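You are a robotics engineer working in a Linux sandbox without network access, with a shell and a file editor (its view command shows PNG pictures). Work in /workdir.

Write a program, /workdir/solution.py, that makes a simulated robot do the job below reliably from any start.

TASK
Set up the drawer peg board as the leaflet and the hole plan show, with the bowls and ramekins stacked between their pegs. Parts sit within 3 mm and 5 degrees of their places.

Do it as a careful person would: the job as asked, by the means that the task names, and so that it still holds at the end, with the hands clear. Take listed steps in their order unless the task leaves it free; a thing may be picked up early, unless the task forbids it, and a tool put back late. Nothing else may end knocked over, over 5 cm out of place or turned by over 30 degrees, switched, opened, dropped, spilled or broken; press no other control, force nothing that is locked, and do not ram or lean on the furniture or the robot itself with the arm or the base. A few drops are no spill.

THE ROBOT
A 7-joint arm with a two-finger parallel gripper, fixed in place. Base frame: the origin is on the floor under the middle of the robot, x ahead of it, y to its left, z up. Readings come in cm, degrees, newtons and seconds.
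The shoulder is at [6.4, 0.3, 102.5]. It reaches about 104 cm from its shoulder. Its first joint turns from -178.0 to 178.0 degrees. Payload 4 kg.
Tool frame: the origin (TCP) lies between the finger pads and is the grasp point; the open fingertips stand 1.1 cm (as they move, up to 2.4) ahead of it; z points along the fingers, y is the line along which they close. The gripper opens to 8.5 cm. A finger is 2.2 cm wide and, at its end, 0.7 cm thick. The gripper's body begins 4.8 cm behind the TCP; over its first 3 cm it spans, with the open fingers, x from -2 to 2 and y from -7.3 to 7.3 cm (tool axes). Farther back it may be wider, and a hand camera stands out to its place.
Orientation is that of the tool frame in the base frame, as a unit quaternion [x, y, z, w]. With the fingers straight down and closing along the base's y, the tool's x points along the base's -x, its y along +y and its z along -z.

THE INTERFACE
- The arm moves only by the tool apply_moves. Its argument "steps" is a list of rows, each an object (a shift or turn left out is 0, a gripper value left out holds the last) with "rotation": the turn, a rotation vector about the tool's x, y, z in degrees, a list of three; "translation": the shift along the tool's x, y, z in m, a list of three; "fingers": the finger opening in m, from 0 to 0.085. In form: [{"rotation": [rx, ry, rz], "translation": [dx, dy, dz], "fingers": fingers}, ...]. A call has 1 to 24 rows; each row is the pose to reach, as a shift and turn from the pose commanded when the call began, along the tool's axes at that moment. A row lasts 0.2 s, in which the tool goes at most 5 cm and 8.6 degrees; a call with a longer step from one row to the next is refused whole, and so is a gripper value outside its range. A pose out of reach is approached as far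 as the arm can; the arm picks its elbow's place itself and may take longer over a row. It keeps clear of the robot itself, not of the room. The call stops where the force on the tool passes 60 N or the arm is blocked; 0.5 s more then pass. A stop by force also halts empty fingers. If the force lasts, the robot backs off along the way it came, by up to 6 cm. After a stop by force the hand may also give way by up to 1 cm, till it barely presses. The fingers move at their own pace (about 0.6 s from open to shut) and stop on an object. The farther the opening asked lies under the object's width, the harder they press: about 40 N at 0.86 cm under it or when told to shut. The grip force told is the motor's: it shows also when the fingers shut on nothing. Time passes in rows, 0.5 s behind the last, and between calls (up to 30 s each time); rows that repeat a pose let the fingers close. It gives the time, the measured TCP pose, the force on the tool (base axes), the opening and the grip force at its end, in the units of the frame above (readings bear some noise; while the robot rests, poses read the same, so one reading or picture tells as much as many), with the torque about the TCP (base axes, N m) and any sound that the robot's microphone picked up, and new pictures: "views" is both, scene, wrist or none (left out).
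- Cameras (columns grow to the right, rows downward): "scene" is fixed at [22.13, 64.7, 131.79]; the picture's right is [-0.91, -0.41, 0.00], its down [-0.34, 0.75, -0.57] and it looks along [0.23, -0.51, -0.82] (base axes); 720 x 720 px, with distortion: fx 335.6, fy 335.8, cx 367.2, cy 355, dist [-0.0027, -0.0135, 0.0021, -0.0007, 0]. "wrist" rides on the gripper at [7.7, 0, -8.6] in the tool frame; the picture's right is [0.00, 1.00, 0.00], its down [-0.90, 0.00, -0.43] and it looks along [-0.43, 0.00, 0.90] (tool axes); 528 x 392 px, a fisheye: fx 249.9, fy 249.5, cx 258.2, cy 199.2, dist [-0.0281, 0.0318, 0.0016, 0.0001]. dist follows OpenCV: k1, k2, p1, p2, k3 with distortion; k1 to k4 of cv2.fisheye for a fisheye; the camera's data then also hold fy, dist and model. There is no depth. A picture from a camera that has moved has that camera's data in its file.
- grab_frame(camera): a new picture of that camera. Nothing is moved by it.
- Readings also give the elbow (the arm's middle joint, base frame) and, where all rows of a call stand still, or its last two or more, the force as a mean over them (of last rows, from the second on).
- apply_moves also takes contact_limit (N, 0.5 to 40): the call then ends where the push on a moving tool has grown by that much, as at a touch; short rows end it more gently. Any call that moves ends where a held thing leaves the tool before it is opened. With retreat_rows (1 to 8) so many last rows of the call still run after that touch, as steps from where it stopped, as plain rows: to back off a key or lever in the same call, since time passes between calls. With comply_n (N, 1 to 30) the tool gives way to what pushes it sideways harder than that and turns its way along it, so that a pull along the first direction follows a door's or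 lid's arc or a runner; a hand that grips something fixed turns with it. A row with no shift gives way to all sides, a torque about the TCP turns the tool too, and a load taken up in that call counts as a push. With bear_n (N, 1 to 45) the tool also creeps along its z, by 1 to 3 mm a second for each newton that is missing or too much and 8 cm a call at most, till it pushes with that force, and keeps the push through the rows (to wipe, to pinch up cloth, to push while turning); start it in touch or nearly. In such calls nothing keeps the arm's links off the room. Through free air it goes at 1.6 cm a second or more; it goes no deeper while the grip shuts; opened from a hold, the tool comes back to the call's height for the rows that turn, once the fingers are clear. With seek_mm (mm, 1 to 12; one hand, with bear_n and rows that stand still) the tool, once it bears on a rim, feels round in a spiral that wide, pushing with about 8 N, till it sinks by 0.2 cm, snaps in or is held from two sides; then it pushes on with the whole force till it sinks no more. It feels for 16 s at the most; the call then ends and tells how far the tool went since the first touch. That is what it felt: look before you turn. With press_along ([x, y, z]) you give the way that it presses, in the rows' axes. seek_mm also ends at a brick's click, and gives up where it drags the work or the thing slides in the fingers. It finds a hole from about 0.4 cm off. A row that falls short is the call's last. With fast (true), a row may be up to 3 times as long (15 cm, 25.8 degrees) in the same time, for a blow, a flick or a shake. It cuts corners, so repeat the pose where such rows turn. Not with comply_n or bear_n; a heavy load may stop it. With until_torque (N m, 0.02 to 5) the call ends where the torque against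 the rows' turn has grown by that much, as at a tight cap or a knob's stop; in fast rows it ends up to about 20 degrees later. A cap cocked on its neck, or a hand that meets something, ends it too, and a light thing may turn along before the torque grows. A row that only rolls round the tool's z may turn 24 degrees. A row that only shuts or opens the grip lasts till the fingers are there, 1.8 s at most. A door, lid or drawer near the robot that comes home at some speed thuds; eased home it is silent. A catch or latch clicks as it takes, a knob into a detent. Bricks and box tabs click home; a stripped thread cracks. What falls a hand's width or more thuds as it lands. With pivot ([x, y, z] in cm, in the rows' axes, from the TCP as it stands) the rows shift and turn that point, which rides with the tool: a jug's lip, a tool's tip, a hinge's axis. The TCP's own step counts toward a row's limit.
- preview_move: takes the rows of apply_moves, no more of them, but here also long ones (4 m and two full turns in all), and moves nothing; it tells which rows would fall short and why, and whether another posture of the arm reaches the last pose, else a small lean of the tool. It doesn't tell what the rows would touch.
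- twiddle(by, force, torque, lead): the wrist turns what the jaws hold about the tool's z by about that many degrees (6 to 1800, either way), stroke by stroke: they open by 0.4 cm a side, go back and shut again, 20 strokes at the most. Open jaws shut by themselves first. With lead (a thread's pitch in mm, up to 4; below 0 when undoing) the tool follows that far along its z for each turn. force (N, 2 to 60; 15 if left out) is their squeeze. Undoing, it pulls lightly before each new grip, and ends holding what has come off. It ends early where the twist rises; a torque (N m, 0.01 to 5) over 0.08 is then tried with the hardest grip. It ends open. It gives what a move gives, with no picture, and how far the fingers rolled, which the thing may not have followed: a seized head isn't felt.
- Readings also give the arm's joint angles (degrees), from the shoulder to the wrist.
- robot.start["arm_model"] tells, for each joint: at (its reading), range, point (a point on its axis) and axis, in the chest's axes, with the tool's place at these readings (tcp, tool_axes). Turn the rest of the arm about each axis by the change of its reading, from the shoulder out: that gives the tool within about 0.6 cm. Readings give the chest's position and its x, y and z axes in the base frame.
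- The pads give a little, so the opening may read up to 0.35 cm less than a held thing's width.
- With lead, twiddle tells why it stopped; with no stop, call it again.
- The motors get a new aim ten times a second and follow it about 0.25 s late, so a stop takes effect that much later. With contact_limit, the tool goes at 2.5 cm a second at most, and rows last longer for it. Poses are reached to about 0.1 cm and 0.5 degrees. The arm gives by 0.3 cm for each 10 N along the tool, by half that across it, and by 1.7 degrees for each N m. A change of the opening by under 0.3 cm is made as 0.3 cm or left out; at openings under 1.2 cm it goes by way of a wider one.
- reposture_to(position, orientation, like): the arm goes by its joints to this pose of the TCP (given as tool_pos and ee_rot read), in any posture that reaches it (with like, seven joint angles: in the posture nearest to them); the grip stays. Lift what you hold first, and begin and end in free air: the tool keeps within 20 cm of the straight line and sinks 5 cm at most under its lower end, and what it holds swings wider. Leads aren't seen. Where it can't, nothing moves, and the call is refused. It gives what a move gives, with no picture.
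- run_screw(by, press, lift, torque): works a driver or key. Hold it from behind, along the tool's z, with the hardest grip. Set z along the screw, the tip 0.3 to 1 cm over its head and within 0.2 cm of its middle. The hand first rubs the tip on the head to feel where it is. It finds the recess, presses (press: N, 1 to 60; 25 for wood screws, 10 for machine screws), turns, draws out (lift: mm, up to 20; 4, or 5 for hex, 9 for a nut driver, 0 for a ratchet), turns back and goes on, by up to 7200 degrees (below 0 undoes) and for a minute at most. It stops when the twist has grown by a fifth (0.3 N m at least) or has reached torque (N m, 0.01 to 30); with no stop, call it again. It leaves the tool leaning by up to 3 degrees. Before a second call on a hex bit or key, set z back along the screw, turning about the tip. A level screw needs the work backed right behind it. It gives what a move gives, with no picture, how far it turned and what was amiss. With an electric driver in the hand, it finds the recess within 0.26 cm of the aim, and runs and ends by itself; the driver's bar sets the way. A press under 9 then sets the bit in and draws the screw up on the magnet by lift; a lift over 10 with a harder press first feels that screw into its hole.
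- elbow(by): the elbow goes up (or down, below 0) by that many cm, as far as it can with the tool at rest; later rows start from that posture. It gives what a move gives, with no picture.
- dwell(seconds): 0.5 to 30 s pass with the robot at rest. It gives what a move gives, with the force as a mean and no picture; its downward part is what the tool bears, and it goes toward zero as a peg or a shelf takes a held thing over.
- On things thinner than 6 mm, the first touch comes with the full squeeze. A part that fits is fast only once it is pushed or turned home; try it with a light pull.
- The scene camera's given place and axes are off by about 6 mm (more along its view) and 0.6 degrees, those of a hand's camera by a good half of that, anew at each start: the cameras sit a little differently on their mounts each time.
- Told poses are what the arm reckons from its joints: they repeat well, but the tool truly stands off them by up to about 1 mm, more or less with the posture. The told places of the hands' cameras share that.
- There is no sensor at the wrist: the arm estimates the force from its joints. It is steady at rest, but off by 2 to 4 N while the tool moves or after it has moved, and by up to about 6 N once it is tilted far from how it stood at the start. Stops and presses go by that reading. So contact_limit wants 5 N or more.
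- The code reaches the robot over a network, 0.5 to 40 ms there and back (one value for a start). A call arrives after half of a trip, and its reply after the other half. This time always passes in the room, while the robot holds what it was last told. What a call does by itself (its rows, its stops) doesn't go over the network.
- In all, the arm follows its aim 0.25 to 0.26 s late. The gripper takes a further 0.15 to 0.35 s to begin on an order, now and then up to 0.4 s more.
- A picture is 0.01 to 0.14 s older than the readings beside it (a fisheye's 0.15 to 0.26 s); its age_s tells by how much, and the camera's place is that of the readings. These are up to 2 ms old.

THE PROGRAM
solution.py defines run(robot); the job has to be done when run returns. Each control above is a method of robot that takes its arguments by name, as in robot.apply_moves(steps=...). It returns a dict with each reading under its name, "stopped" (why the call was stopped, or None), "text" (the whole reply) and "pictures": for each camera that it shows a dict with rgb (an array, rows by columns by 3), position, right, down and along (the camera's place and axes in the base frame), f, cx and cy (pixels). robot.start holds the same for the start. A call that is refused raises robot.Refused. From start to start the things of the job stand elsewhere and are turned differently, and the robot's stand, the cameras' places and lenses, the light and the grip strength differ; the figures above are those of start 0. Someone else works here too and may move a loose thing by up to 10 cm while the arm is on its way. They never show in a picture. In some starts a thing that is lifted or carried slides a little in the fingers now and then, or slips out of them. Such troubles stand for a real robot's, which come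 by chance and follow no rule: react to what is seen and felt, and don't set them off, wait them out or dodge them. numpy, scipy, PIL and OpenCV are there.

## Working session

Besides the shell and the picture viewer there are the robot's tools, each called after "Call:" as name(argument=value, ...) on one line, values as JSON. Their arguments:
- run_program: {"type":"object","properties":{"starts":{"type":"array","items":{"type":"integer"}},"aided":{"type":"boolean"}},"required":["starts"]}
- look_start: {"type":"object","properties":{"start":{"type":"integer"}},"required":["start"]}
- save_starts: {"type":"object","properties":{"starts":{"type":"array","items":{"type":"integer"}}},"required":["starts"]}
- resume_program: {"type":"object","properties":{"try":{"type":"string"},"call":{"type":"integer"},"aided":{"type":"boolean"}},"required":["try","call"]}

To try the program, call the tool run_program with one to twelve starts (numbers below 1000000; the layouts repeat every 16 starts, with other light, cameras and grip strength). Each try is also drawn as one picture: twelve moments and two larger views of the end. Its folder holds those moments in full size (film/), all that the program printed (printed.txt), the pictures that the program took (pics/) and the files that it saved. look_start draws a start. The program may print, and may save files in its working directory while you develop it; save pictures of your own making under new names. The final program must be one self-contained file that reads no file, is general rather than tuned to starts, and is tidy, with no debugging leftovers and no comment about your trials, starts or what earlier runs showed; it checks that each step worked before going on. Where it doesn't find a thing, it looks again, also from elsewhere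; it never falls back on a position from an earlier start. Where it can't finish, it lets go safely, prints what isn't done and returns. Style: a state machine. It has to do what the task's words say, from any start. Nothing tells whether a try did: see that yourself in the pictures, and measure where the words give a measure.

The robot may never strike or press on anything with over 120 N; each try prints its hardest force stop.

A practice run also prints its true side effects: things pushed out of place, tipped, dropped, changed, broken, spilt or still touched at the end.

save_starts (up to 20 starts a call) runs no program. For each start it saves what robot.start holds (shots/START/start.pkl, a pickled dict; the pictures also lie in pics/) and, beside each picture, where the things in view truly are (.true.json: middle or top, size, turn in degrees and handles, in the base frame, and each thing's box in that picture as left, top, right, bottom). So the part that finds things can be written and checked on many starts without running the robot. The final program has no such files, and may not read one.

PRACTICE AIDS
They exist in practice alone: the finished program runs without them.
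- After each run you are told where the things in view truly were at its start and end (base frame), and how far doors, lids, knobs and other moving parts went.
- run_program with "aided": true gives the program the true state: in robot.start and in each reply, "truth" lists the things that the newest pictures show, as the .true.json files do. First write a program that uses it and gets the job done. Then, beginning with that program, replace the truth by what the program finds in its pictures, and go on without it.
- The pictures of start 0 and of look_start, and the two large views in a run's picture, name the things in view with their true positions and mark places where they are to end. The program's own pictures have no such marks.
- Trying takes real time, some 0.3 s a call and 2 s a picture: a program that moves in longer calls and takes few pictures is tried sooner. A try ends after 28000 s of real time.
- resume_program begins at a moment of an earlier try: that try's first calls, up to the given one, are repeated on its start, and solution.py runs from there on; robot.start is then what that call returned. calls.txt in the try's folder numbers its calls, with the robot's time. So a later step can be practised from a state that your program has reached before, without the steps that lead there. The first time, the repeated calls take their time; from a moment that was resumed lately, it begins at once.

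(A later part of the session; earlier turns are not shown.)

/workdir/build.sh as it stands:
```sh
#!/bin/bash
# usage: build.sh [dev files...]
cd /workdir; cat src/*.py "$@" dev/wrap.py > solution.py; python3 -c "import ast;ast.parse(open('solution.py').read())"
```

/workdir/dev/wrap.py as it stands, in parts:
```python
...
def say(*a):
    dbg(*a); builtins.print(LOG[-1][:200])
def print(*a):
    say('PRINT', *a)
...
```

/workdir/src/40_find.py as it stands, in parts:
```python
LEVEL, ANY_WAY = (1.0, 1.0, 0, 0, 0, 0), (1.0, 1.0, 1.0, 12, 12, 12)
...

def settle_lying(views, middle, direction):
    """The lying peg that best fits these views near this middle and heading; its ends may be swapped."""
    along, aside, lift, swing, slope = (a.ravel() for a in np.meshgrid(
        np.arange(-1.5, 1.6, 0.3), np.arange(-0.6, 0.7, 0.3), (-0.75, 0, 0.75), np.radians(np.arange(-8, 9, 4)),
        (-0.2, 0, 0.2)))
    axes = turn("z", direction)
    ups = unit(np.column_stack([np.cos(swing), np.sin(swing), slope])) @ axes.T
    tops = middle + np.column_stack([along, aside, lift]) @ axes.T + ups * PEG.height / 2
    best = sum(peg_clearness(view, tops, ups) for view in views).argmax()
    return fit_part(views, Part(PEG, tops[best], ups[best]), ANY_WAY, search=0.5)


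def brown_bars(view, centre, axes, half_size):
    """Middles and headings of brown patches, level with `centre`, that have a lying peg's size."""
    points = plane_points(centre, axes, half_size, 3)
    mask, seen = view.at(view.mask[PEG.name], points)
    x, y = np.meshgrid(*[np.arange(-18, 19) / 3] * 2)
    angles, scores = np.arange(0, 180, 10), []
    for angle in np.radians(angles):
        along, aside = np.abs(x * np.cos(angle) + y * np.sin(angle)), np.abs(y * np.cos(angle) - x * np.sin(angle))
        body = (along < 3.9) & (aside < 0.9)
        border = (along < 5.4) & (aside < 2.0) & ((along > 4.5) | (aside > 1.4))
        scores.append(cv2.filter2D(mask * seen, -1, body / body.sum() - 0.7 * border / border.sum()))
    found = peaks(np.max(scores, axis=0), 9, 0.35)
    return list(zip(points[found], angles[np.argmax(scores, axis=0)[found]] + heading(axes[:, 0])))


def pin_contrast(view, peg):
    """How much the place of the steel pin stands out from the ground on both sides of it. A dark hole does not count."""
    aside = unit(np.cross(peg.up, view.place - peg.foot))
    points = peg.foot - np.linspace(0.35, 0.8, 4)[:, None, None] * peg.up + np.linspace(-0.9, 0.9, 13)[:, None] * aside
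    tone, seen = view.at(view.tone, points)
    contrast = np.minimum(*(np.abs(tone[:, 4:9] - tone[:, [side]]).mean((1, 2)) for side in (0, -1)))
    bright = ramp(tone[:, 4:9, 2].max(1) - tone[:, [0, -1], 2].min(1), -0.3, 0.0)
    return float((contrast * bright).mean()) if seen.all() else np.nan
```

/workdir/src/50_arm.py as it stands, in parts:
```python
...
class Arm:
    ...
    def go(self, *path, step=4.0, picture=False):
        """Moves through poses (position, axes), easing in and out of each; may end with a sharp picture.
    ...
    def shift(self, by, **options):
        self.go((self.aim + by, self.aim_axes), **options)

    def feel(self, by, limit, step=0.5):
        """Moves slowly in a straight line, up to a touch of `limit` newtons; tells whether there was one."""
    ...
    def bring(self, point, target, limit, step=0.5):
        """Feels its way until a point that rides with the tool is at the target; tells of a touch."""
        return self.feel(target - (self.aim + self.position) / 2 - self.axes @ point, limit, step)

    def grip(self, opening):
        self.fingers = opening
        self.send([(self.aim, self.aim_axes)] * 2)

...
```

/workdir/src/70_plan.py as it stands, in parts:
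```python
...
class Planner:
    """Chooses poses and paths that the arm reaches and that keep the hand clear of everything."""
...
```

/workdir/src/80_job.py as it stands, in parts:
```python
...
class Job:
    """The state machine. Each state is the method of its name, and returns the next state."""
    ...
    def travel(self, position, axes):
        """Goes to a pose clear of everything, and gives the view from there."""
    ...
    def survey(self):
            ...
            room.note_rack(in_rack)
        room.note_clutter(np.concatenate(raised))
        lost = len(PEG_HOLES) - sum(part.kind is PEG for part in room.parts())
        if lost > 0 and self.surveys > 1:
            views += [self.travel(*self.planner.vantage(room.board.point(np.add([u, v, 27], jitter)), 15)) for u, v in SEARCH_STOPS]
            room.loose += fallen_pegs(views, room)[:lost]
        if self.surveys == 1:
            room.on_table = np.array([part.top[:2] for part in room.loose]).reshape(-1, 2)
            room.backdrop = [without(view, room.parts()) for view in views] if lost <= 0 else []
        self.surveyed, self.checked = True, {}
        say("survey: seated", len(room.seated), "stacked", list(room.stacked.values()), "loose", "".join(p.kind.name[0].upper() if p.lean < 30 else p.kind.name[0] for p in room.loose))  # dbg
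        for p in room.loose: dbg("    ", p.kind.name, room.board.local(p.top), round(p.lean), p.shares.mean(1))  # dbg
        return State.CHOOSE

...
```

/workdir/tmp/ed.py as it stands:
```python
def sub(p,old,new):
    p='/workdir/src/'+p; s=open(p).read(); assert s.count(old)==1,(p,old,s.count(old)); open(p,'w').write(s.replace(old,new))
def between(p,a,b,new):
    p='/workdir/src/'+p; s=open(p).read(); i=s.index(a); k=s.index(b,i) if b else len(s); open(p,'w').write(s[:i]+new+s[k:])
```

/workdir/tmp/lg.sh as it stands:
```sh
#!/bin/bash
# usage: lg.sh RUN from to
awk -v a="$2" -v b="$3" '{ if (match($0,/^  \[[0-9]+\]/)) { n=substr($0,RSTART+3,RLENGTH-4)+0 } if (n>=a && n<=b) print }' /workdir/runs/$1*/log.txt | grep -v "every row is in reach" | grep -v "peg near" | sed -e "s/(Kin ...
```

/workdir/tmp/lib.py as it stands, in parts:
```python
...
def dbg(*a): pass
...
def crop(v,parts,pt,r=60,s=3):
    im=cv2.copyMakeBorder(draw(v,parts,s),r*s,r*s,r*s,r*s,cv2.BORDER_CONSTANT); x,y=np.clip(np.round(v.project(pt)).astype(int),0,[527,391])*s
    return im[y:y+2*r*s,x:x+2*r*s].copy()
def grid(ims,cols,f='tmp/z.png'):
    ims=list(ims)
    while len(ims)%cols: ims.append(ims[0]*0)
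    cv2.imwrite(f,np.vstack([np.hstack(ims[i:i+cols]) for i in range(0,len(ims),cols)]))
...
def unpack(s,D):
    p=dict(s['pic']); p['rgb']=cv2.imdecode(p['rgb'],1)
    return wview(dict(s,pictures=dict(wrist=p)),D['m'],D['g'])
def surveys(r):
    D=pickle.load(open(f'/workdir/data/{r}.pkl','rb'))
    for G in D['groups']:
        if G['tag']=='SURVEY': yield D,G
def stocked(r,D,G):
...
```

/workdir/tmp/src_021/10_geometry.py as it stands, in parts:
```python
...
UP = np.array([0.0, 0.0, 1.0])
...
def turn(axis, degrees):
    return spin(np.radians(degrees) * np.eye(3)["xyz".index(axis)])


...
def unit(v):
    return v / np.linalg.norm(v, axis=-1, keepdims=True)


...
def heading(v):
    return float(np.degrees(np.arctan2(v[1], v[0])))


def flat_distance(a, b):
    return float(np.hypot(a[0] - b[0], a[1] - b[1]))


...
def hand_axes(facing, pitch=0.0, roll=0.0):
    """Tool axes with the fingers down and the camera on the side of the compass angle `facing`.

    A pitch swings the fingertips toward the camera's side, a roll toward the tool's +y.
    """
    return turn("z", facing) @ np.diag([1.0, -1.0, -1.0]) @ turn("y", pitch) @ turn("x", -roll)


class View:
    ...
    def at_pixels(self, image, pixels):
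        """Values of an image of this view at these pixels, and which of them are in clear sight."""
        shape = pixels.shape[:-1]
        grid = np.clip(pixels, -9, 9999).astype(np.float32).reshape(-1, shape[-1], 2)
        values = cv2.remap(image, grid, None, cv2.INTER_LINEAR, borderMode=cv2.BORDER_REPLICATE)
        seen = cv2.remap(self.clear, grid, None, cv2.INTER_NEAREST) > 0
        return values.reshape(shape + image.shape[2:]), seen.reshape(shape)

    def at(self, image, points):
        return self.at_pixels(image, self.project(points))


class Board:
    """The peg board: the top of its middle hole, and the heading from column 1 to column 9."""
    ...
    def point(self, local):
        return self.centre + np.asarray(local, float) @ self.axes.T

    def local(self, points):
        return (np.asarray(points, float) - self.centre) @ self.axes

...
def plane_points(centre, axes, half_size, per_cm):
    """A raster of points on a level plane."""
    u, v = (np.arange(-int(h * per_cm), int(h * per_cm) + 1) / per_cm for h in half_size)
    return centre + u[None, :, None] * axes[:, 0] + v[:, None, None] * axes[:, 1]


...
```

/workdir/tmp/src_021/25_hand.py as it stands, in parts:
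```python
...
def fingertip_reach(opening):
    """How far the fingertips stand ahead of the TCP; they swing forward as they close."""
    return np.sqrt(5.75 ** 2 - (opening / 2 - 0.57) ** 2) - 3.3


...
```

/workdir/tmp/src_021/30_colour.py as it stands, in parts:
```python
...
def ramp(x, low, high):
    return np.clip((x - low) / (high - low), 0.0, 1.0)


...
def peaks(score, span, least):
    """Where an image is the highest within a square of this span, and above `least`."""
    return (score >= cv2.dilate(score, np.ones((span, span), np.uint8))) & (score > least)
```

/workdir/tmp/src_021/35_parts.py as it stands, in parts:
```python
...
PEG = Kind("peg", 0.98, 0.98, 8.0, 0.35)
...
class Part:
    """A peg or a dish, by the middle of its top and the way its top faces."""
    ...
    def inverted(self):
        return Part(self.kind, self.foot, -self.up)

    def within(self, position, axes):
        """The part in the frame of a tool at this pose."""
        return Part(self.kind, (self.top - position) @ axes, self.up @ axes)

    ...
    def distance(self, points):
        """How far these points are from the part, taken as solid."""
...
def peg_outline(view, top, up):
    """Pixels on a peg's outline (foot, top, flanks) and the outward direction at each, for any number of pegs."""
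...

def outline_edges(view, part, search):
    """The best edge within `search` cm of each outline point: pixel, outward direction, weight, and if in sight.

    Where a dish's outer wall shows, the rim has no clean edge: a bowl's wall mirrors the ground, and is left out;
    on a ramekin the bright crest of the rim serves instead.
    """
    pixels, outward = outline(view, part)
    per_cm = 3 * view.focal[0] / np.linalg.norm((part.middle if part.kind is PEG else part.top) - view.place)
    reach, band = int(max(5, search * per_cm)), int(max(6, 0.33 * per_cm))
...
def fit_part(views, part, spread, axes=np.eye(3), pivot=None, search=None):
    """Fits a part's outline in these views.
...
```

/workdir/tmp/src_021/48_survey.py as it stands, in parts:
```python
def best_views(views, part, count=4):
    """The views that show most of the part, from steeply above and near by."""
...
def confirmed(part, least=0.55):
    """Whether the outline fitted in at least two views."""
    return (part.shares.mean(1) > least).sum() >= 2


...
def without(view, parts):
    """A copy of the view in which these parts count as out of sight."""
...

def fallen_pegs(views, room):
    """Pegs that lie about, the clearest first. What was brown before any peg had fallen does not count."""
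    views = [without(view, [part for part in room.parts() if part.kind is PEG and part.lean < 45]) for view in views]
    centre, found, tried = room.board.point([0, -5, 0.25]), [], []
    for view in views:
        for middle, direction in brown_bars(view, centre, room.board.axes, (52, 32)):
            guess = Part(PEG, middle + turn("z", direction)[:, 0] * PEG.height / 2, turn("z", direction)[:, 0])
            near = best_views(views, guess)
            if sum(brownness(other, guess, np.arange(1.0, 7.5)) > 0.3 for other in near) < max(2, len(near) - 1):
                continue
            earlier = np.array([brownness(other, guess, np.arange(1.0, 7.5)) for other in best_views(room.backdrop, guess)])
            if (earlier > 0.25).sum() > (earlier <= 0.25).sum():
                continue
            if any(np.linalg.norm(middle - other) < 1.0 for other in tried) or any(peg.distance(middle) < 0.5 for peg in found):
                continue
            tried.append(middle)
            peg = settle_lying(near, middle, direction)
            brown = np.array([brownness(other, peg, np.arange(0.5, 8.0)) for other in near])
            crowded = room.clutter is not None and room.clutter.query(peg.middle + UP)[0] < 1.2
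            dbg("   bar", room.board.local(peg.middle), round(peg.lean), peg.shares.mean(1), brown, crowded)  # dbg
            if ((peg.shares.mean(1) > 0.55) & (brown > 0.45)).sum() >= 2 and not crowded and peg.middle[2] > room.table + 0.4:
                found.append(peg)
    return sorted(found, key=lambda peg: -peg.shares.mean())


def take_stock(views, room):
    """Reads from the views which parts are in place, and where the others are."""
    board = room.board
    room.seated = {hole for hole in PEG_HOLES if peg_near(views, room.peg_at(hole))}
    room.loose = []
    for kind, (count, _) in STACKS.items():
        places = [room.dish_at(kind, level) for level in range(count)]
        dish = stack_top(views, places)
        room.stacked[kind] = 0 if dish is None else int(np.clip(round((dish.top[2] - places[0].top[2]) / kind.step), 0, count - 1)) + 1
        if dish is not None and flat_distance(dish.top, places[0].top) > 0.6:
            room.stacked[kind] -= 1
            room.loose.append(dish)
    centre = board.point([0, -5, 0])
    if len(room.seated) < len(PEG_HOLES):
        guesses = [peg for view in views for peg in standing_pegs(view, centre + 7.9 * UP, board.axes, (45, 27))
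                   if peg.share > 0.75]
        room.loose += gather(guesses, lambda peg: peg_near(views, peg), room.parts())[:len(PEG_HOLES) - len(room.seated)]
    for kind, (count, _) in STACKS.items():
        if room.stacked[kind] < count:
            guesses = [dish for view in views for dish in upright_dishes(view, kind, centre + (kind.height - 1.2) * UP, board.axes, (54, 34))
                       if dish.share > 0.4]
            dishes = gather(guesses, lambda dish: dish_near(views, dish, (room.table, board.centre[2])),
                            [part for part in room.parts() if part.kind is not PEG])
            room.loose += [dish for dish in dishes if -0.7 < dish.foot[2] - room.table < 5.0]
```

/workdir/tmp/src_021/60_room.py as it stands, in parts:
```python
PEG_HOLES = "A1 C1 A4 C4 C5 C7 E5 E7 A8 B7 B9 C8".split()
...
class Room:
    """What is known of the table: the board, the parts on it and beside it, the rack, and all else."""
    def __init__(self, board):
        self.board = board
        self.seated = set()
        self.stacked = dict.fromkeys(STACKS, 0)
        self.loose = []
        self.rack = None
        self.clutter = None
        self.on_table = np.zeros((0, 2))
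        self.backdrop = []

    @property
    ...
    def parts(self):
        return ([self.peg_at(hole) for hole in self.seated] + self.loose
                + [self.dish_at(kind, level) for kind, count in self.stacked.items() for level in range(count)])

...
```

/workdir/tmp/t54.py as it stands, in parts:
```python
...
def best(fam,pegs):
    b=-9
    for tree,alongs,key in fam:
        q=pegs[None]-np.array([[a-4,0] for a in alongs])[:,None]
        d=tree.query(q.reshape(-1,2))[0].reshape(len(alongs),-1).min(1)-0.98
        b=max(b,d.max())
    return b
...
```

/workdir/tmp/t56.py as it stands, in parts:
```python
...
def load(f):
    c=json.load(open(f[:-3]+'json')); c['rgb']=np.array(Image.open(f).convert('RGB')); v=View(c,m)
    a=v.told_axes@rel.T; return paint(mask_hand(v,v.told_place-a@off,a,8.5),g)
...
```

View /workdir/tmp/z.png

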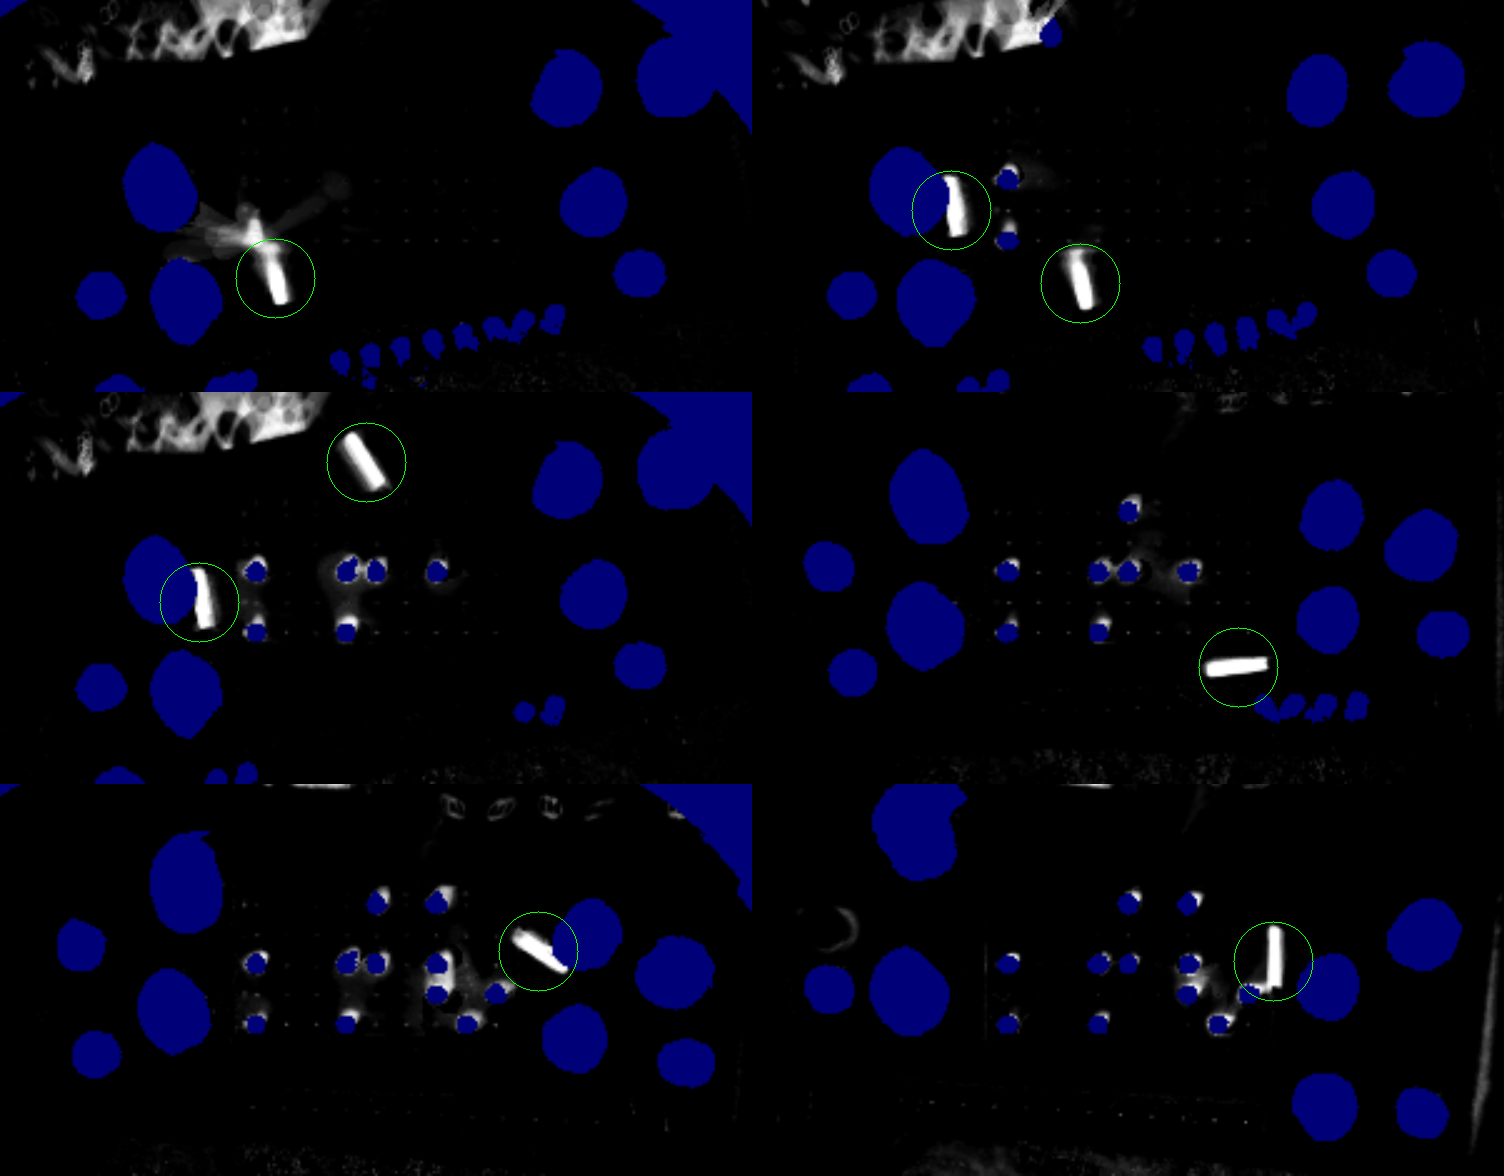

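```bash
cd /workdir && cp -r src tmp/src_029 && cat > tmp/e1.py <<'E'
exec(open('/workdir/tmp/ed.py').read())
between('40_find.py','def settle_lying','def pin_contrast','''def settle_lying(views, middle, direction):
    """The lying peg that best fits these views near this middle and heading; its ends may be swapped."""
    def best_of(middle, up, *steps):
        along, aside, lift, swing, slope = (a.ravel() for a in np.meshgrid(*(step * np.arange(-n, n + 1) for step, n in steps)))
        frame = np.column_stack([up, turn("z", heading(up))[:, 1], UP])
        middles = middle + np.column_stack([along, aside, lift]) @ frame.T
        ups = unit(np.column_stack([np.ones(len(swing)), swing, slope]) @ frame.T)
        marks = sum(peg_likeness(view, middles + ups * PEG.height / 2, ups) for view in views)
        return middles[marks.argmax()], ups[marks.argmax()]

    middle, up = best_of(middle, turn("z", direction)[:, 0], (0.5, 3), (0.35, 2), (0.5, 2), (0.08, 2), (0.14, 2))
    middle, up = best_of(middle, up, (0.2, 2), (0.15, 1), (0.2, 1), (0.03, 1), (0.05, 1))
    return fit_part(views, Part(PEG, middle + up * PEG.height / 2, up), ANY_WAY)


def brown_map(views, points):
    """How brown these points look, on the whole, in the views that show them from above; and how well they show."""
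    total = weight = 0.0
    for view in views:
        brown, seen = view.at(view.mask[PEG.name], points)
        seen = seen * ramp(unit(view.place - points)[..., 2], 0.45, 0.8)
        total, weight = total + brown * seen, weight + seen
    return total / np.maximum(weight, 0.1), ramp(weight, 0.5, 2.0)


def bars(image, shown, per_cm):
    """How well a bar of a lying peg's size stands out at each place of a map, and at what angle it does so best."""
    x, y = np.meshgrid(*[np.arange(-6 * per_cm, 6 * per_cm + 1) / per_cm] * 2)
    angles, scores = np.arange(0, 180, 6), []
    for angle in np.radians(angles):
        along, aside = np.abs(x * np.cos(angle) + y * np.sin(angle)), np.abs(y * np.cos(angle) - x * np.sin(angle))
        body = (along < 3.9) & (aside < 0.9)
        border = (along < 5.4) & (aside < 2.2) & ((along > 4.4) | (aside > 1.4))
        inside, outside = (cv2.filter2D(image * shown, -1, zone / zone.sum())
                           / np.maximum(cv2.filter2D(shown, -1, zone / zone.sum()), 0.6) for zone in (body, border))
        scores.append(inside - outside)
    return np.max(scores, axis=0), angles[np.argmax(scores, axis=0)]


''')
sub('35_parts.py','''def outline_edges(''','''def peg_likeness(view, top, up):
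    """As `peg_clearness`, but the outline counts only where it is brown within."""
    pixels, outward = peg_outline(view, top, up)
    brown, _ = view.at_pixels(view.mask[PEG.name], pixels - 2.5 * outward)
    inside, seen = view.at_pixels(view.tone, pixels - 2.0 * outward)
    outside, also_seen = view.at_pixels(view.tone, pixels + 2.0 * outward)
    step = np.tanh(np.abs(outside - inside).mean(-1) / 0.2) * (0.3 + 0.7 * brown)
    return np.where(seen & also_seen, step, 0.4).mean(-1)


def outline_edges(''')
between('48_survey.py','def fallen_pegs','def take_stock','''def fallen_pegs(views, room):
    """Pegs that lie about, the clearest first. What was brown before any peg had fallen does not count."""
    views = [without(view, room.parts()) for view in views]
    brown, shown = brown_map(views, room.raster)
    score, angles = bars(np.maximum(brown - room.backdrop, 0.0), shown, 3)
    found, likely = [], peaks(score, 13, 0.3)
    for _, middle, angle in sorted(zip(-score[likely], room.raster[likely].tolist(), angles[likely]))[:6]:
        if any(peg.distance(np.array(middle)) < 0.5 for peg in found + room.phantoms):
            continue
        near = best_views(views, Part(PEG, middle), 5)
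        peg = near and settle_lying(near, np.array(middle), angle)
        dbg("   bar", room.board.local(middle), -_, peg and (room.board.local(peg.middle), round(peg.lean), peg.shares.mean(1)))  # dbg
        if peg and confirmed(peg, 0.5) and peg.middle[2] > room.table + 0.4:
            found.append(peg)
    return sorted(found, key=lambda peg: -peg.shares.mean())


''')
sub('60_room.py','''        self.backdrop = []
''','''        self.raster = plane_points(board.point([0, -3, 0.25]), np.eye(3), (58, 58), 3)
        self.backdrop = 0.0
        self.phantoms = []
''')
sub('80_job.py','''            room.backdrop = [without(view, room.parts()) for view in views] if lost <= 0 else []
''','''            room.backdrop = brown_map([without(view, room.parts()) for view in views], room.raster)[0] * (lost <= 0)
''')
E
python3 tmp/e1.py; cat > tmp/t66.py <<'E'
import sys
exec(open('/workdir/tmp/lib.py').read())
for r in sys.argv[1:]:
    back=None
    for D,G in surveys(r):
        views,room,raised=stocked(r,D,G)
        if back is None:
            back=room.raster,brown_map([without(v,room.parts()) for v in views],room.raster)[0]; continue
        room.raster,room.backdrop=back
        log=[]; dbg=lambda *a: log.append(a)
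        t=time.time(); F=fallen_pegs(views,room); t=time.time()-t
        T=[x for x in G['truth'] if x['name']=='drawer peg' and x['tilt']>20]
        s=''
        for p in F:
            d=min([(min(np.linalg.norm(p.middle+k*p.up-x['centre']) for k in (-.5,.5)),x['tilt']) for x in T],default=(9,0))
            s+=f" [err {d[0]:.2f} lean {p.lean:.0f}/{d[1]} sh {p.shares.mean():.2f}]"
        print(r[9:],G['call'],f"T{len(T)} t{t:.0f}",'bars',[round(a[2],2) for a in log],s)
E
(python3 tmp/t66.py 029_start0 029_start5 021_start219 > tmp/o1.txt 2>&1 &); python3 tmp/t66.py 029_start11 029_start14 021_start210; sleep 15; cat tmp/o1.txt
```

```text
11 42 T1 t3 bars [np.float64(0.88)]  [err 0.13 lean 89/90 sh 0.79]
11 110 T1 t3 bars [np.float64(0.91)]  [err 0.07 lean 91/90 sh 0.66]
11 234 T1 t2 bars [np.float64(0.9)]  [err 0.11 lean 90/90 sh 0.98]
11 338 T1 t3 bars [np.float64(0.86)]  [err 0.07 lean 92/90 sh 0.94]
11 476 T1 t3 bars [np.float64(0.87)]  [err 0.14 lean 88/90 sh 0.88]
11 612 T1 t3 bars [np.float64(0.84)]  [err 0.09 lean 91/90 sh 0.83]
11 765 T1 t4 bars [np.float64(0.98), np.float64(0.31)]  [err 0.17 lean 91/90 sh 0.79]
11 860 T1 t4 bars [np.float64(0.85), np.float64(0.34)]  [err 0.25 lean 93/90 sh 0.71]
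14 42 T1 t3 bars [np.float64(0.79)]  [err 0.13 lean 90/90 sh 0.86]
14 143 T1 t3 bars [np.float64(0.78)]  [err 0.15 lean 90/90 sh 0.82]
14 287 T1 t3 bars [np.float64(0.8)]  [err 0.10 lean 91/90 sh 0.87]
14 359 T1 t2 bars [np.float64(0.96)]  [err 0.15 lean 91/90 sh 0.79]
14 532 T1 t3 bars [np.float64(0.97)]  [err 0.13 lean 90/90 sh 0.74]
14 704 T1 t3 bars [np.float64(0.93)]  [err 0.21 lean 93/90 sh 0.74]
14 748 T1 t3 bars [np.float64(0.88)]  [err 0.16 lean 89/90 sh 0.77]
14 1333 T1 t3 bars [np.float64(0.85)]  [err 0.16 lean 89/90 sh 0.86]
14 1420 T1 t3 bars [np.float64(0.88)]  [err 0.17 lean 91/90 sh 0.85]
14 2006 T1 t3 bars [np.float64(0.65)]  [err 0.17 lean 90/90 sh 0.91]
14 2097 T1 t4 bars [np.float64(0.93), np.float64(0.48)]  [err 0.16 lean 78/101 sh 0.77]
210 89 T0 t3 bars [np.float64(0.69)]  [err 9.00 lean 89/0 sh 0.75]
210 239 T0 t4 bars [np.float64(0.73), np.float64(0.68), np.float64(0.31)]  [err 9.00 lean 91/0 sh 0.82] [err 9.00 lean 88/0 sh 0.71]
0 43 T1 t2 bars [np.float64(0.77)]  [err 0.16 lean 90/90 sh 0.86]
0 154 T1 t3 bars [np.float64(0.71)]  [err 0.13 lean 73/74 sh 0.95]
0 219 T2 t4 bars [np.float64(0.9), np.float64(0.83)]  [err 0.18 lean 88/90 sh 0.79]
0 305 T2 t4 bars [np.float64(0.89), np.float64(0.85)]  [err 0.09 lean 74/75 sh 0.94]
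0 408 T2 t6 bars [np.float64(0.93), np.float64(0.88), np.float64(0.32)]  [err 0.10 lean 102/102 sh 0.67]
0 497 T2 t5 bars [np.float64(0.88), np.float64(0.88), np.float64(0.31)]  [err 0.16 lean 90/90 sh 0.68] [err 0.15 lean 89/90 sh 0.50]
0 589 T2 t3 bars [np.float64(0.9), np.float64(0.77)]  [err 0.09 lean 90/90 sh 0.88] [err 0.13 lean 89/90 sh 0.54]
0 681 T2 t5 bars [np.float64(0.89), np.float64(0.79), np.float64(0.34)]  [err 0.08 lean 90/90 sh 0.92] [err 0.16 lean 89/90 sh 0.52]
0 775 T2 t5 bars [np.float64(0.9), np.float64(0.88), np.float64(0.32)]  [err 0.28 lean 90/90 sh 0.90]
0 868 T1 t5 bars [np.float64(0.87), np.float64(0.47), np.float64(0.32)]  [err 0.12 lean 90/90 sh 0.50]
0 1079 T2 t7 bars [np.float64(0.89), np.float64(0.69), np.float64(0.47), np.float64(0.34)]  [err 0.11 lean 89/90 sh 0.88]
5 74 T1 t3 bars [np.float64(0.92)]  [err 0.58 lean 77/90 sh 0.51]
5 216 T1 t6 bars [np.float64(0.6), np.float64(0.33), np.float64(0.33), np.float64(0.3)]  [err 0.05 lean 90/90 sh 0.70]
5 288 T1 t4 bars [np.float64(0.85), np.float64(0.33), np.float64(0.32)]  [err 0.04 lean 91/90 sh 0.85] [err 67.94 lean 67/90 sh 0.55]
5 397 T1 t4 bars [np.float64(0.9), np.float64(0.39)]  [err 0.15 lean 87/90 sh 0.69]
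219 109 T0 t2 bars [np.float64(0.84)]  [err 9.00 lean 90/0 sh 0.86]
219 292 T0 t4 bars [np.float64(0.54), np.float64(0.52), np.float64(0.36), np.float64(0.32)]  [err 9.00 lean 92/0 sh 0.59]
```

```bash
cd /workdir && cat > tmp/e1.py <<'E'
exec(open('/workdir/tmp/ed.py').read())
between('48_survey.py','def fallen_pegs','def take_stock','''def fallen_pegs(views, room):
    """Pegs that lie about, the likeliest first. What was brown before any peg had fallen does not count."""
    views = [without(view, room.parts()) for view in views]
    brown, shown = brown_map(views, room.raster)
    scores, angles = bars(np.maximum(brown - room.backdrop, 0.0), shown, 3)
    likely, found = peaks(scores, 13, 0.35), []
    for score, middle, angle in sorted(zip(scores[likely], room.raster[likely], angles[likely]), key=lambda bar: -bar[0])[:5]:
        near = best_views(views, Part(PEG, middle), 5)
        if near and all(peg.distance(middle) > 0.5 for _, peg in found):
            peg = settle_lying(near, middle, angle)
            dbg("   bar", room.board.local(middle), score, room.board.local(peg.middle), round(peg.lean), peg.shares.mean(1))  # dbg
            if score > 0.58 or confirmed(peg):
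                found.append((score - 0.25 * sum(peg.distance(spot) < 1.0 for spot in room.phantoms), peg))
    return [peg for _, peg in sorted(found, key=lambda entry: -entry[0])]


''')
E
python3 tmp/e1.py; cat > tmp/t67.py <<'E'
import sys
exec(open('/workdir/tmp/lib.py').read())
for r in sys.argv[1:]:
    D=pickle.load(open(f'/workdir/data/{r}.pkl','rb')); room=None
    for G in D['groups']:
        if G['tag']=='SURVEY': SG=G; continue
        _,room,_=stocked(r,D,dict(SG,shots=[])) 
        views=[unpack(s,D) for s in G['shots'][:2]]
        cam=np.mean([v.place for v in views],0)
        T=min([x for x in G['truth'] if x['name']=='drawer peg' and x['tilt']>20],key=lambda x:flat_distance(x['centre'],cam))
        c=np.array(T['centre'],float)
        views=[without(v,room.parts()) for v in views]
        raster=plane_points(np.array([*c[:2],room.board.centre[2]+.25]),np.eye(3),(8,8),3); sc,an=bars(*brown_map(views,raster),3); k=np.unravel_index(sc.argmax(),sc.shape)
        part=settle_lying(views,c+[0.3,-0.2,0.2],an[k])
        ways = [fit_part(views, way, ANY_WAY) for way in (part, part.inverted())]
        marks = [np.nansum([pin_contrast(view, way) for view in views]) + 2 * way.shares[:, :2].mean() for way in ways]
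        p = ways[int(np.argmax(marks))]
        print(r[9:],G['call'],room.board.local(c).round(1),'err',p.middle-.5*p.up-c,f'lean {p.lean:.0f}/{T["tilt"]}',p.shares.mean(1),np.array(marks))
E
(python3 tmp/t67.py 029_start0 029_start5 > tmp/o1.txt 2>&1 &); python3 tmp/t67.py 029_start11 029_start14; sleep 1; cat tmp/o1.txt
```

```text
11 73 [-11.4  -9.    1. ] err [-0.02  0.   -0.06] lean 89/90 [0.95 0.97] [1.78 2.25]
11 141 [-20.9   2.2  -0.5] err [-0.04 -0.01  0.01] lean 91/90 [0.95 0.97] [2.82 1.92]
11 163 [ 5.5 -0.4  1. ] err [ 0. -0. -0.] lean 89/90 [0.91 0.82] [2.09 1.68]
11 265 [ 3.2 -8.4  1. ] err [-0.04  0.09 -0.01] lean 90/90 [0.92 1.  ] [2.39 1.86]
11 287 [ 7.  -0.1  1. ] err [-0.02 -0.01 -0.04] lean 90/90 [0.88 1.  ] [1.77 2.22]
11 369 [-6.  -3.6  1. ] err [-0.06  0.05 -0.04] lean 91/90 [0.98 0.91] [2.26 1.76]
11 395 [7.1 0.2 1. ] err [-0.09  0.08 -0.04] lean 88/90 [0.74 0.95] [1.9  2.14]
11 643 [ 2.2 -1.4  1. ] err [-0.   -0.01 -0.03] lean 90/90 [1. 1.] [2.54 1.9 ]
11 666 [35.3 -9.5 -0.5] err [-0.03  0.05  0.09] lean 91/90 [0.98 0.88] [1.89 2.56]
11 796 [20.2  0.3 -0.4] err [-0.04  0.08  0.08] lean 91/90 [0.85 0.83] [2.95 2.  ]
11 891 [19.5  0.6 -0.5] err [-0.05  0.03  0.08] lean 91/90 [0.62 0.8 ] [2.48 1.89]
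14 73 [-16.7  -5.2   0.9] err [-0.1  -0.01  0.09] lean 90/90 [0.91 0.95] [2.57 2.04]
14 174 [-7.  -4.9  0.9] err [0.36 0.76 0.01] lean 86/90 [0.85 0.89] [1.85 2.57]
14 196 [5.5 0.2 0.9] err [-0.09 -0.08  0.15] lean 89/90 [0.94 0.89] [2.39 1.99]
14 318 [3.2 9.5 1. ] err [-0.07 -0.02  0.11] lean 92/90 [0.86 0.8 ] [2.41 1.76]
14 341 [ 9.7 -5.2  1. ] err [-0.04 -0.02  0.01] lean 90/90 [0.97 0.98] [1.8  2.54]
14 390 [ 14.9 -12.4  -0.5] err [-0.03 -0.01  0.13] lean 92/90 [0.85 0.91] [2.87 1.72]
14 563 [ 14.9 -12.5  -0.5] err [-0.01  0.    0.1 ] lean 90/90 [0.85 0.88] [2.77 1.62]
14 735 [ 14.8 -12.2  -0.5] err [-0.01  0.02  0.12] lean 91/90 [0.8  0.76] [2.72 1.75]
14 779 [ 14.8 -12.   -0.5] err [-0.05 -0.08  0.08] lean 88/90 [0.98 0.88] [2.71 1.84]
14 1364 [ 14.8 -12.   -0.5] err [-0.08 -0.02  0.1 ] lean 90/90 [0.88 0.85] [2.59 1.62]
14 1451 [ 14.7 -12.1  -0.5] err [-0.04  0.03  0.16] lean 92/90 [0.91 0.8 ] [2.61 1.72]
14 2038 [12.1 -4.7  1. ] err [-0.07 -0.03  0.2 ] lean 91/90 [0.83 0.94] [2.29 1.49]
14 2060 [-22.5 -16.8  -0.5] err [ 0.03 -0.07  0.1 ] lean 90/90 [1.   0.82] [1.57 2.43]
14 2129 [21.8  1.9  0.3] err [ 0.05 -0.26  0.73] lean 96/101 [0.46 0.47] [0.75 1.22]
0 74 [-16.6  -5.6   1. ] err [-0.15  0.03  0.03] lean 90/90 [0.95 0.98] [2.73 1.93]
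0 98 [-1.9  0.2  1. ] err [-0.04  0.04  0.07] lean 90/90 [0.91 0.88] [2.37 1.76]
0 185 [-13.3 -12.9   0.4] err [-0.09  0.01  0.06] lean 73/74 [1.   0.92] [2.75 2.15]
0 252 [-13.   -5.9   1. ] err [-0.04  0.08  0.01] lean 89/90 [0.86 0.98] [2.46 2.51]
0 336 [ -6.2 -13.5   0.4] err [-0.05 -0.02  0.02] lean 75/75 [0.98 0.94] [2.85 1.84]
0 439 [  8.3 -15.8   0.3] err [-0.07  0.04 -0.06] lean 102/102 [0.65 0.89] [2.27 1.35]
0 461 [9.5 0.1 1. ] err [-0.05  0.05  0.04] lean 89/90 [0.95 1.  ] [1.73 2.57]
0 528 [-1.1 14.8 -0.5] err [-0.11  0.09  0.06] lean 90/90 [0.79 0.88] [3.43 1.72]
0 551 [11.9 -5.5  1. ] err [ 0.    0.06 -0.  ] lean 90/90 [0.85 0.94] [1.63 2.41]
0 620 [15.1 -3.9  1. ] err [-0.08  0.01  0.05] lean 90/90 [0.97 0.94] [2.71 1.87]
0 643 [12.2 -4.6  1. ] err [-0.01  0.11  0.08] lean 89/90 [0.88 0.92] [1.57 2.61]
0 712 [11.8 -7.1  1.1] err [-0.07  0.01  0.02] lean 90/90 [0.89 0.82] [2.37 1.77]
0 735 [ -7.9 -17.1  -0.4] err [ 0.16 -0.33 -0.23] lean 89/90 [0.   0.89] [0.91 0.89]
0 806 [ -5.9 -15.9  -0.5] err [-0.1   0.01 -0.  ] lean 90/90 [0.86 1.  ] [1.55 2.73]
0 829 [-12.9 -17.3  -0.5] err [-0.15  0.06  0.01] lean 89/90 [0.97 1.  ] [1.79 2.82]
0 1110 [16.1 -8.5  1. ] err [0.01 0.05 0.03] lean 90/90 [1.   0.97] [1.84 2.54]
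5 105 [ -3.9 -15.6   0.9] err [ 0.06  0.03 -0.02] lean 90/90 [0.69 0.86] [1.57 2.98]
5 128 [ 2. -0.  1.] err [ 0.    0.03 -0.  ] lean 88/90 [0.79 1.  ] [1.74 2.57]
5 247 [4.1 3.5 1. ] err [-0.   -0.04  0.05] lean 90/90 [0.86 0.91] [2.26 1.73]
5 319 [ 2.8 18.5 -0.5] err [-0.01 -0.03  0.01] lean 90/90 [0.77 0.82] [2.32 2.01]
5 342 [25.6  5.5 -0.5] err [ 0.04 -0.07  0.06] lean 89/90 [0.83 0.77] [2.67 1.5 ]
5 428 [ -0.5 -15.6   0.9] err [0.05 0.04 0.05] lean 92/90 [0.71 0.85] [1.34 2.83]
5 451 [27.9  4.8 -0.5] err [-0.01  0.03  0.02] lean 90/90 [0.89 0.8 ] [2.7  1.56]
```

```bash
cd /workdir && cat > tmp/t68.py <<'E'
exec(open('/workdir/tmp/lib.py').read())
r='029_start14'; ims=[]
D=pickle.load(open(f'/workdir/data/{r}.pkl','rb')); room=None
for G in D['groups']:
    if G['tag']=='SURVEY': SG=G; continue
    if G['call'] not in (174,2129): continue
    _,room,_=stocked(r,D,dict(SG,shots=[])) 
    views=[unpack(s,D) for s in G['shots'][:2]]
    cam=np.mean([v.place for v in views],0)
    T=min([x for x in G['truth'] if x['name']=='drawer peg' and x['tilt']>20],key=lambda x:flat_distance(x['centre'],cam))
    c=np.array(T['centre'],float)
    views=[without(v,room.parts()) for v in views]
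    raster=plane_points(np.array([*c[:2],room.board.centre[2]+.25]),np.eye(3),(8,8),3); sc,an=bars(*brown_map(views,raster),3); k=np.unravel_index(sc.argmax(),sc.shape)
    part=settle_lying(views,c+[0.3,-0.2,0.2],an[k])
    ways = [fit_part(views, way, ANY_WAY) for way in (part, part.inverted())]
    print([[pin_contrast(v,w) for v in views] for w in ways])
    ims+=[crop(v,ways[:1],c,75,3) for v in views]
grid(ims,4)
E
python3 tmp/t68.py
```

```text
[[nan, nan], [0.47243422269821167, 0.3434959948062897]]
[[nan, nan], [0.32731080055236816, 0.2789558172225952]]
```

View /workdir/tmp/z.png

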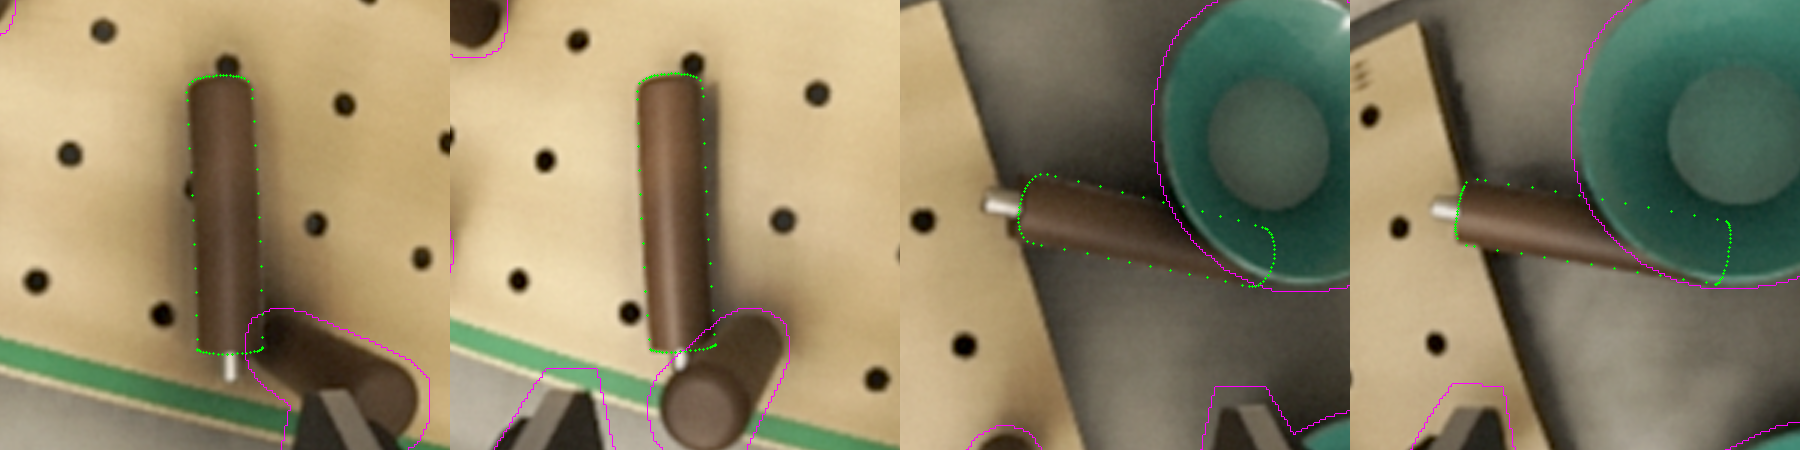

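```bash
cd /workdir && cat dev/e8.py dev/e9.py dev/e7.py; sed -n 1,12p dev/e6.py; tail -22 runs/029_start11/printed.txt; tmp/lg.sh 029_start11 888 900 170; grep MOUNT runs/029_start11/log.txt
```

```text
def run(robot):
    j=Job(robot); arm=j.arm
    j.room=Room(Board([47.8,31.6,75.5],-44)); j.room.seated=set(PEG_HOLES)
    j.planner=Planner(arm,j.room,np.array([7.7,0,-8.6])); arm.fingers=0.0
    def attempt(name,p,a,like=True):
        try:
            if like: arm.repose(p,a)
            else: arm.note(robot.reposture_to(position=p.tolist(),orientation=Rotation.from_matrix(a).as_quat().tolist())); arm.aim,arm.aim_axes=p,a
            say(name,'ok',arm.reply['joint angles'],arm.opening); return True
        except robot.Refused as e: say(name,'refused',np.round(arm.joints_for(p,a,0.5)))
    arm.go(*j.planner.path(*j.home(),None)); say(arm.reply['joint angles'])
    p,a=j.home()
    for out,up,pitch in ((12,7,55),(20,5,50),(25,8,60),(22,0,45),(30,15,75)):
        s=p+out*a[:,0]+up*UP,a@turn('y',pitch)
        if attempt(f'from home {out} {up} {pitch}',*s): break
    else:
      for out,up,pitch in ((20,5,50),(25,8,60),(28,8,70)):
        s=p+out*a[:,0]+up*UP,a@turn('y',pitch); arm.go(s); say(arm.reply['joint angles'])
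        if attempt(f'in place {out} {up} {pitch}',*s): break
    attempt('home',p,a)
def run(robot):
    j=Job(robot); arm=j.arm
    j.room=Room(Board([47.8,31.6,75.5],-44)); j.room.seated=set(PEG_HOLES)
    j.planner=Planner(arm,j.room,np.array([7.7,0,-8.6])); arm.fingers=0.0
    say(arm.reply['joint angles'])
    try: j.straighten()
    except (Halted,robot.Refused) as e: say('trouble',e)
    say(arm.reply['joint angles'])

def run(robot):
    arm = Arm(robot)
    arm.fingers = 0.0
    def st(tag):
        say(tag, arm.position, np.array(arm.reply['elbow']), round(arm.elbow_offset(), 1), [round(q) for q in arm.reply['joint angles']], arm.reply['clock'], arm.reply['text'].split('\n')[0][:80])
    st('start')
    for by in (10, 10, 5, 5, 3, 2, 1, 30):
        try:
            arm.note(robot.elbow(by=by)); st(f'by {by}')
        except robot.Refused as e:
            say('refused', e)


def run(robot):
    arm = Arm(robot)
    scene = View(robot.start['pictures']['scene'])
    board, _ = find_board(scene, np.array([40, 25, 75.]), 75)
    W = lambda *x: board.point(x)
    az = board.yaw + 90
    arm.shift(6 * UP)
    arm.repose(W(0, -12, 34), hand_axes(az))
    views = []
    robot.tag = 'cal'
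   examined [20.08  0.9  -0.37] 91 -87 0.83 ['truth-mine [ 0.04 -0.09 -0.07] tilt 90']
   setback GRASP 859
survey: seated 11 stacked [0, 0, 0] loose BBTTTRRp
   TRUE peg [19.5  0.6 -0.5] tilt 90
   examined [19.46  1.05 -0.39] 91 -90 0.8 ['truth-mine [ 0.05 -0.03 -0.08] tilt 90']
   setback CHOOSE 894
survey: seated 11 stacked [0, 0, 0] loose BBTTTRRRp
   TRUE peg [19.5  0.6 -0.4] tilt 90
   examined [19.46  1.07 -0.34] 92 -90 0.85 ['truth-mine [ 0.04 -0.03 -0.1 ] tilt 90']
   setback CHOOSE 929
survey: seated 11 stacked [0, 0, 0] loose BBTTTRRRp
   TRUE peg [19.5  0.6 -0.5] tilt 90
   examined [19.45  1.06 -0.35] 91 -90 0.77 ['truth-mine [ 0.05 -0.03 -0.11] tilt 90']
   setback CHOOSE 965
survey: seated 11 stacked [0, 0, 0] loose BBTTTRRRp
   TRUE peg [19.5  0.6 -0.5] tilt 90
   examined [19.44  1.1  -0.4 ] 91 -90 0.79 ['truth-mine [ 0.03 -0.07 -0.06] tilt 90']
   setback CHOOSE 1000
survey: seated 11 stacked [0, 0, 0] loose BBTTTRRRp
   TRUE peg [19.5  0.6 -0.5] tilt 90
   examined [19.45  1.07 -0.4 ] 92 -90 0.8 ['truth-mine [ 0.05 -0.04 -0.06] tilt 90']
PRINT Not done: peg in C8, blue bowl 1, blue bowl 2, teal bowl 1, teal bowl 2, teal bowl 3, ramekin 1, ramekin 2, ramekin 3.
  [888] n=8 t=1769.7 p=[30.27, 48.58, 92.15] F=[0.5, 0.1, -2.3] op=8.52 q=[45, 32, -28, 94, 22, 44, -18] PIC  
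  [890] n=8 t=1772.0 p=[30.12, 59.11, 92.13] F=[-0.6, -1.1, -0.9] op=8.52 q=[53, 43, -27, 73, 23, 54, -15] PIC  
   bar [19.48  1.08 -0.32] 92 [0.67 0.82 0.71 0.77] [1. 1. 1. 1.] False
   bar [ 7.5  -1.15 -0.66] 78 [0.21 0.39 0.33 0.12] [0.39 0.51 0.49  nan] False
survey: seated 11 stacked [0, 0, 0] loose BBTTTRRp
     blue bowl [-28.39  -4.26   3.5 ] 0 [1.   0.97 1.   0.96]
     blue bowl [-27.6   15.81   3.5 ] 0 [0.96 0.94 0.91 0.94]
     teal bowl [ 25.92 -18.29   2.29] 0 [1. 1. 1. 1.]
     teal bowl [26.27 -3.21  2.29] 0 [1.   0.93 0.91 1.  ]
     teal bowl [38.62  3.35  2.29] 0 [0.99 0.97 1.   1.  ]
     ramekin [ 38.96 -19.69   1.7 ] 0 [1.   0.94 0.73 1.  ]
     ramekin [-39.7   -3.38   1.7 ] 0 [0.63 0.43 0.51 0.61]
     peg [19.46  5.08 -0.45] 92 [0.67 0.82 0.71 0.77]
   TRUE peg [19.5  0.6 -0.5] tilt 90
## CHOOSE ('peg', 'C8')
## EXAMINE ('peg', 'C8')
  [892] n=13 t=1779.7 p=[56.09, 45.03, 86.7] F=[-0.7, -1.5, -1.1] op=8.52 q=[33, 47, -18, 76, 22, 41, -20] PIC  
  [894] n=8 t=1781.9 p=[62.32, 37.2, 86.67] F=[0.4, -1.0, -2.3] op=8.52 q=[21, 48, -21, 75, 21, 41, -9] PIC  
   ends [np.float64(2.4960004687309265), np.float64(1.8862614326856355)] [array([0.75, 0.75, 0.66]), array([0.7 , 0.82, 0.59])] [[0.462277889251709, 0.5337225794792175], 
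   examined [19.46  1.05 -0.39] 91 -90 0.8 ['truth-mine [ 0.05 -0.03 -0.08] tilt 90']
## CHOOSE ('peg', 'C8')
   setback CHOOSE 894
## SURVEY ('peg', 'C8')
  [896] n=18 t=1790.4 p=[31.97, 42.79, 96.85] F=[0.4, -2.0, -1.4] op=8.52 q=[41, 33, -30, 81, 17, 71, -13] PIC  
  [898] n=12 t=1793.4 p=[10.27, 58.8, 95.68] F=[0.2, -0.2, -1.3] op=8.52 q=[68, 39, -34, 74, 25, 63, -19] PIC  
  [899] n=7 t=1795.4 p=[15.25, 58.25, 95.61] F=[0.4, -2.0, -2.3] op=8.52 q=[62, 39, -34, 74, 24, 63, -14] PIC  
MOUNT [-0.0014712404767200117, -0.0022031299440916107, -0.000845200909604308, 0.028577797158593266, 0.1743477716646573, -0.4472924045407038] [46.72892256876089, 54.86216644378416, 75.50291978408178] [-38.585743450314446]
```

```bash
cd /workdir && cat > dev/e10.py <<'E'

def run(robot):
    j=Job(robot); arm=j.arm
    B=Board([46.72892256876089, 54.86216644378416, 75.50291978408178],-38.5857)
    j.room=room=Room(B); room.seated=set(PEG_HOLES)-{'C8'}
    j.planner=Planner(arm,room,np.array([7.7,0,-8.6]))
    def where(tag):
        d=robot.grab_frame(camera='wrist')
        T=[t for t in d['truth'] if t['name']=='drawer peg' and t['tilt']>20]; b=[t for t in d['truth'] if 'board' in t['name']][:1]
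        say(tag,'tcp',B.local(arm.position),'op',arm.opening,'F',np.array(arm.reply['wrist_force'])@B.axes,[(B.local(t['centre']),t['tilt'],t['yaw']) for t in T],[B.local(t['centre']) for t in b])
    def start(u,opening,h):
        arm.fingers=opening; axes=hand_axes(B.yaw+90)
        p=B.point([u,3.0,h+fingertip_reach(min(opening,1.4))])
        j.travel(p+12*UP,axes); arm.go((p+1.5*UP,axes)); t=arm.bring(np.zeros(3),p,7,0.25); where(f'down {t}')
    away=B.axes[:,0]
    if VARIANT=='rake':
        start(19.46,3.0,0.15)
        for k in range(3): t=arm.feel(0.9*away,7,0.15); where(f'push {t}')
    if VARIANT=='pinch':
        start(19.46,2.7,0.15); arm.grip(1.25); where('shut')
        for k in range(3): t=arm.feel(0.9*away,9,0.15); where(f'push {t}')
        arm.grip(3.0); where('open')
    arm.shift(6*UP); where('up'); robot.dwell(seconds=3); where('later')
VARIANT='rake'
E
./build.sh dev/e10.py
```

```text
(no output)
```

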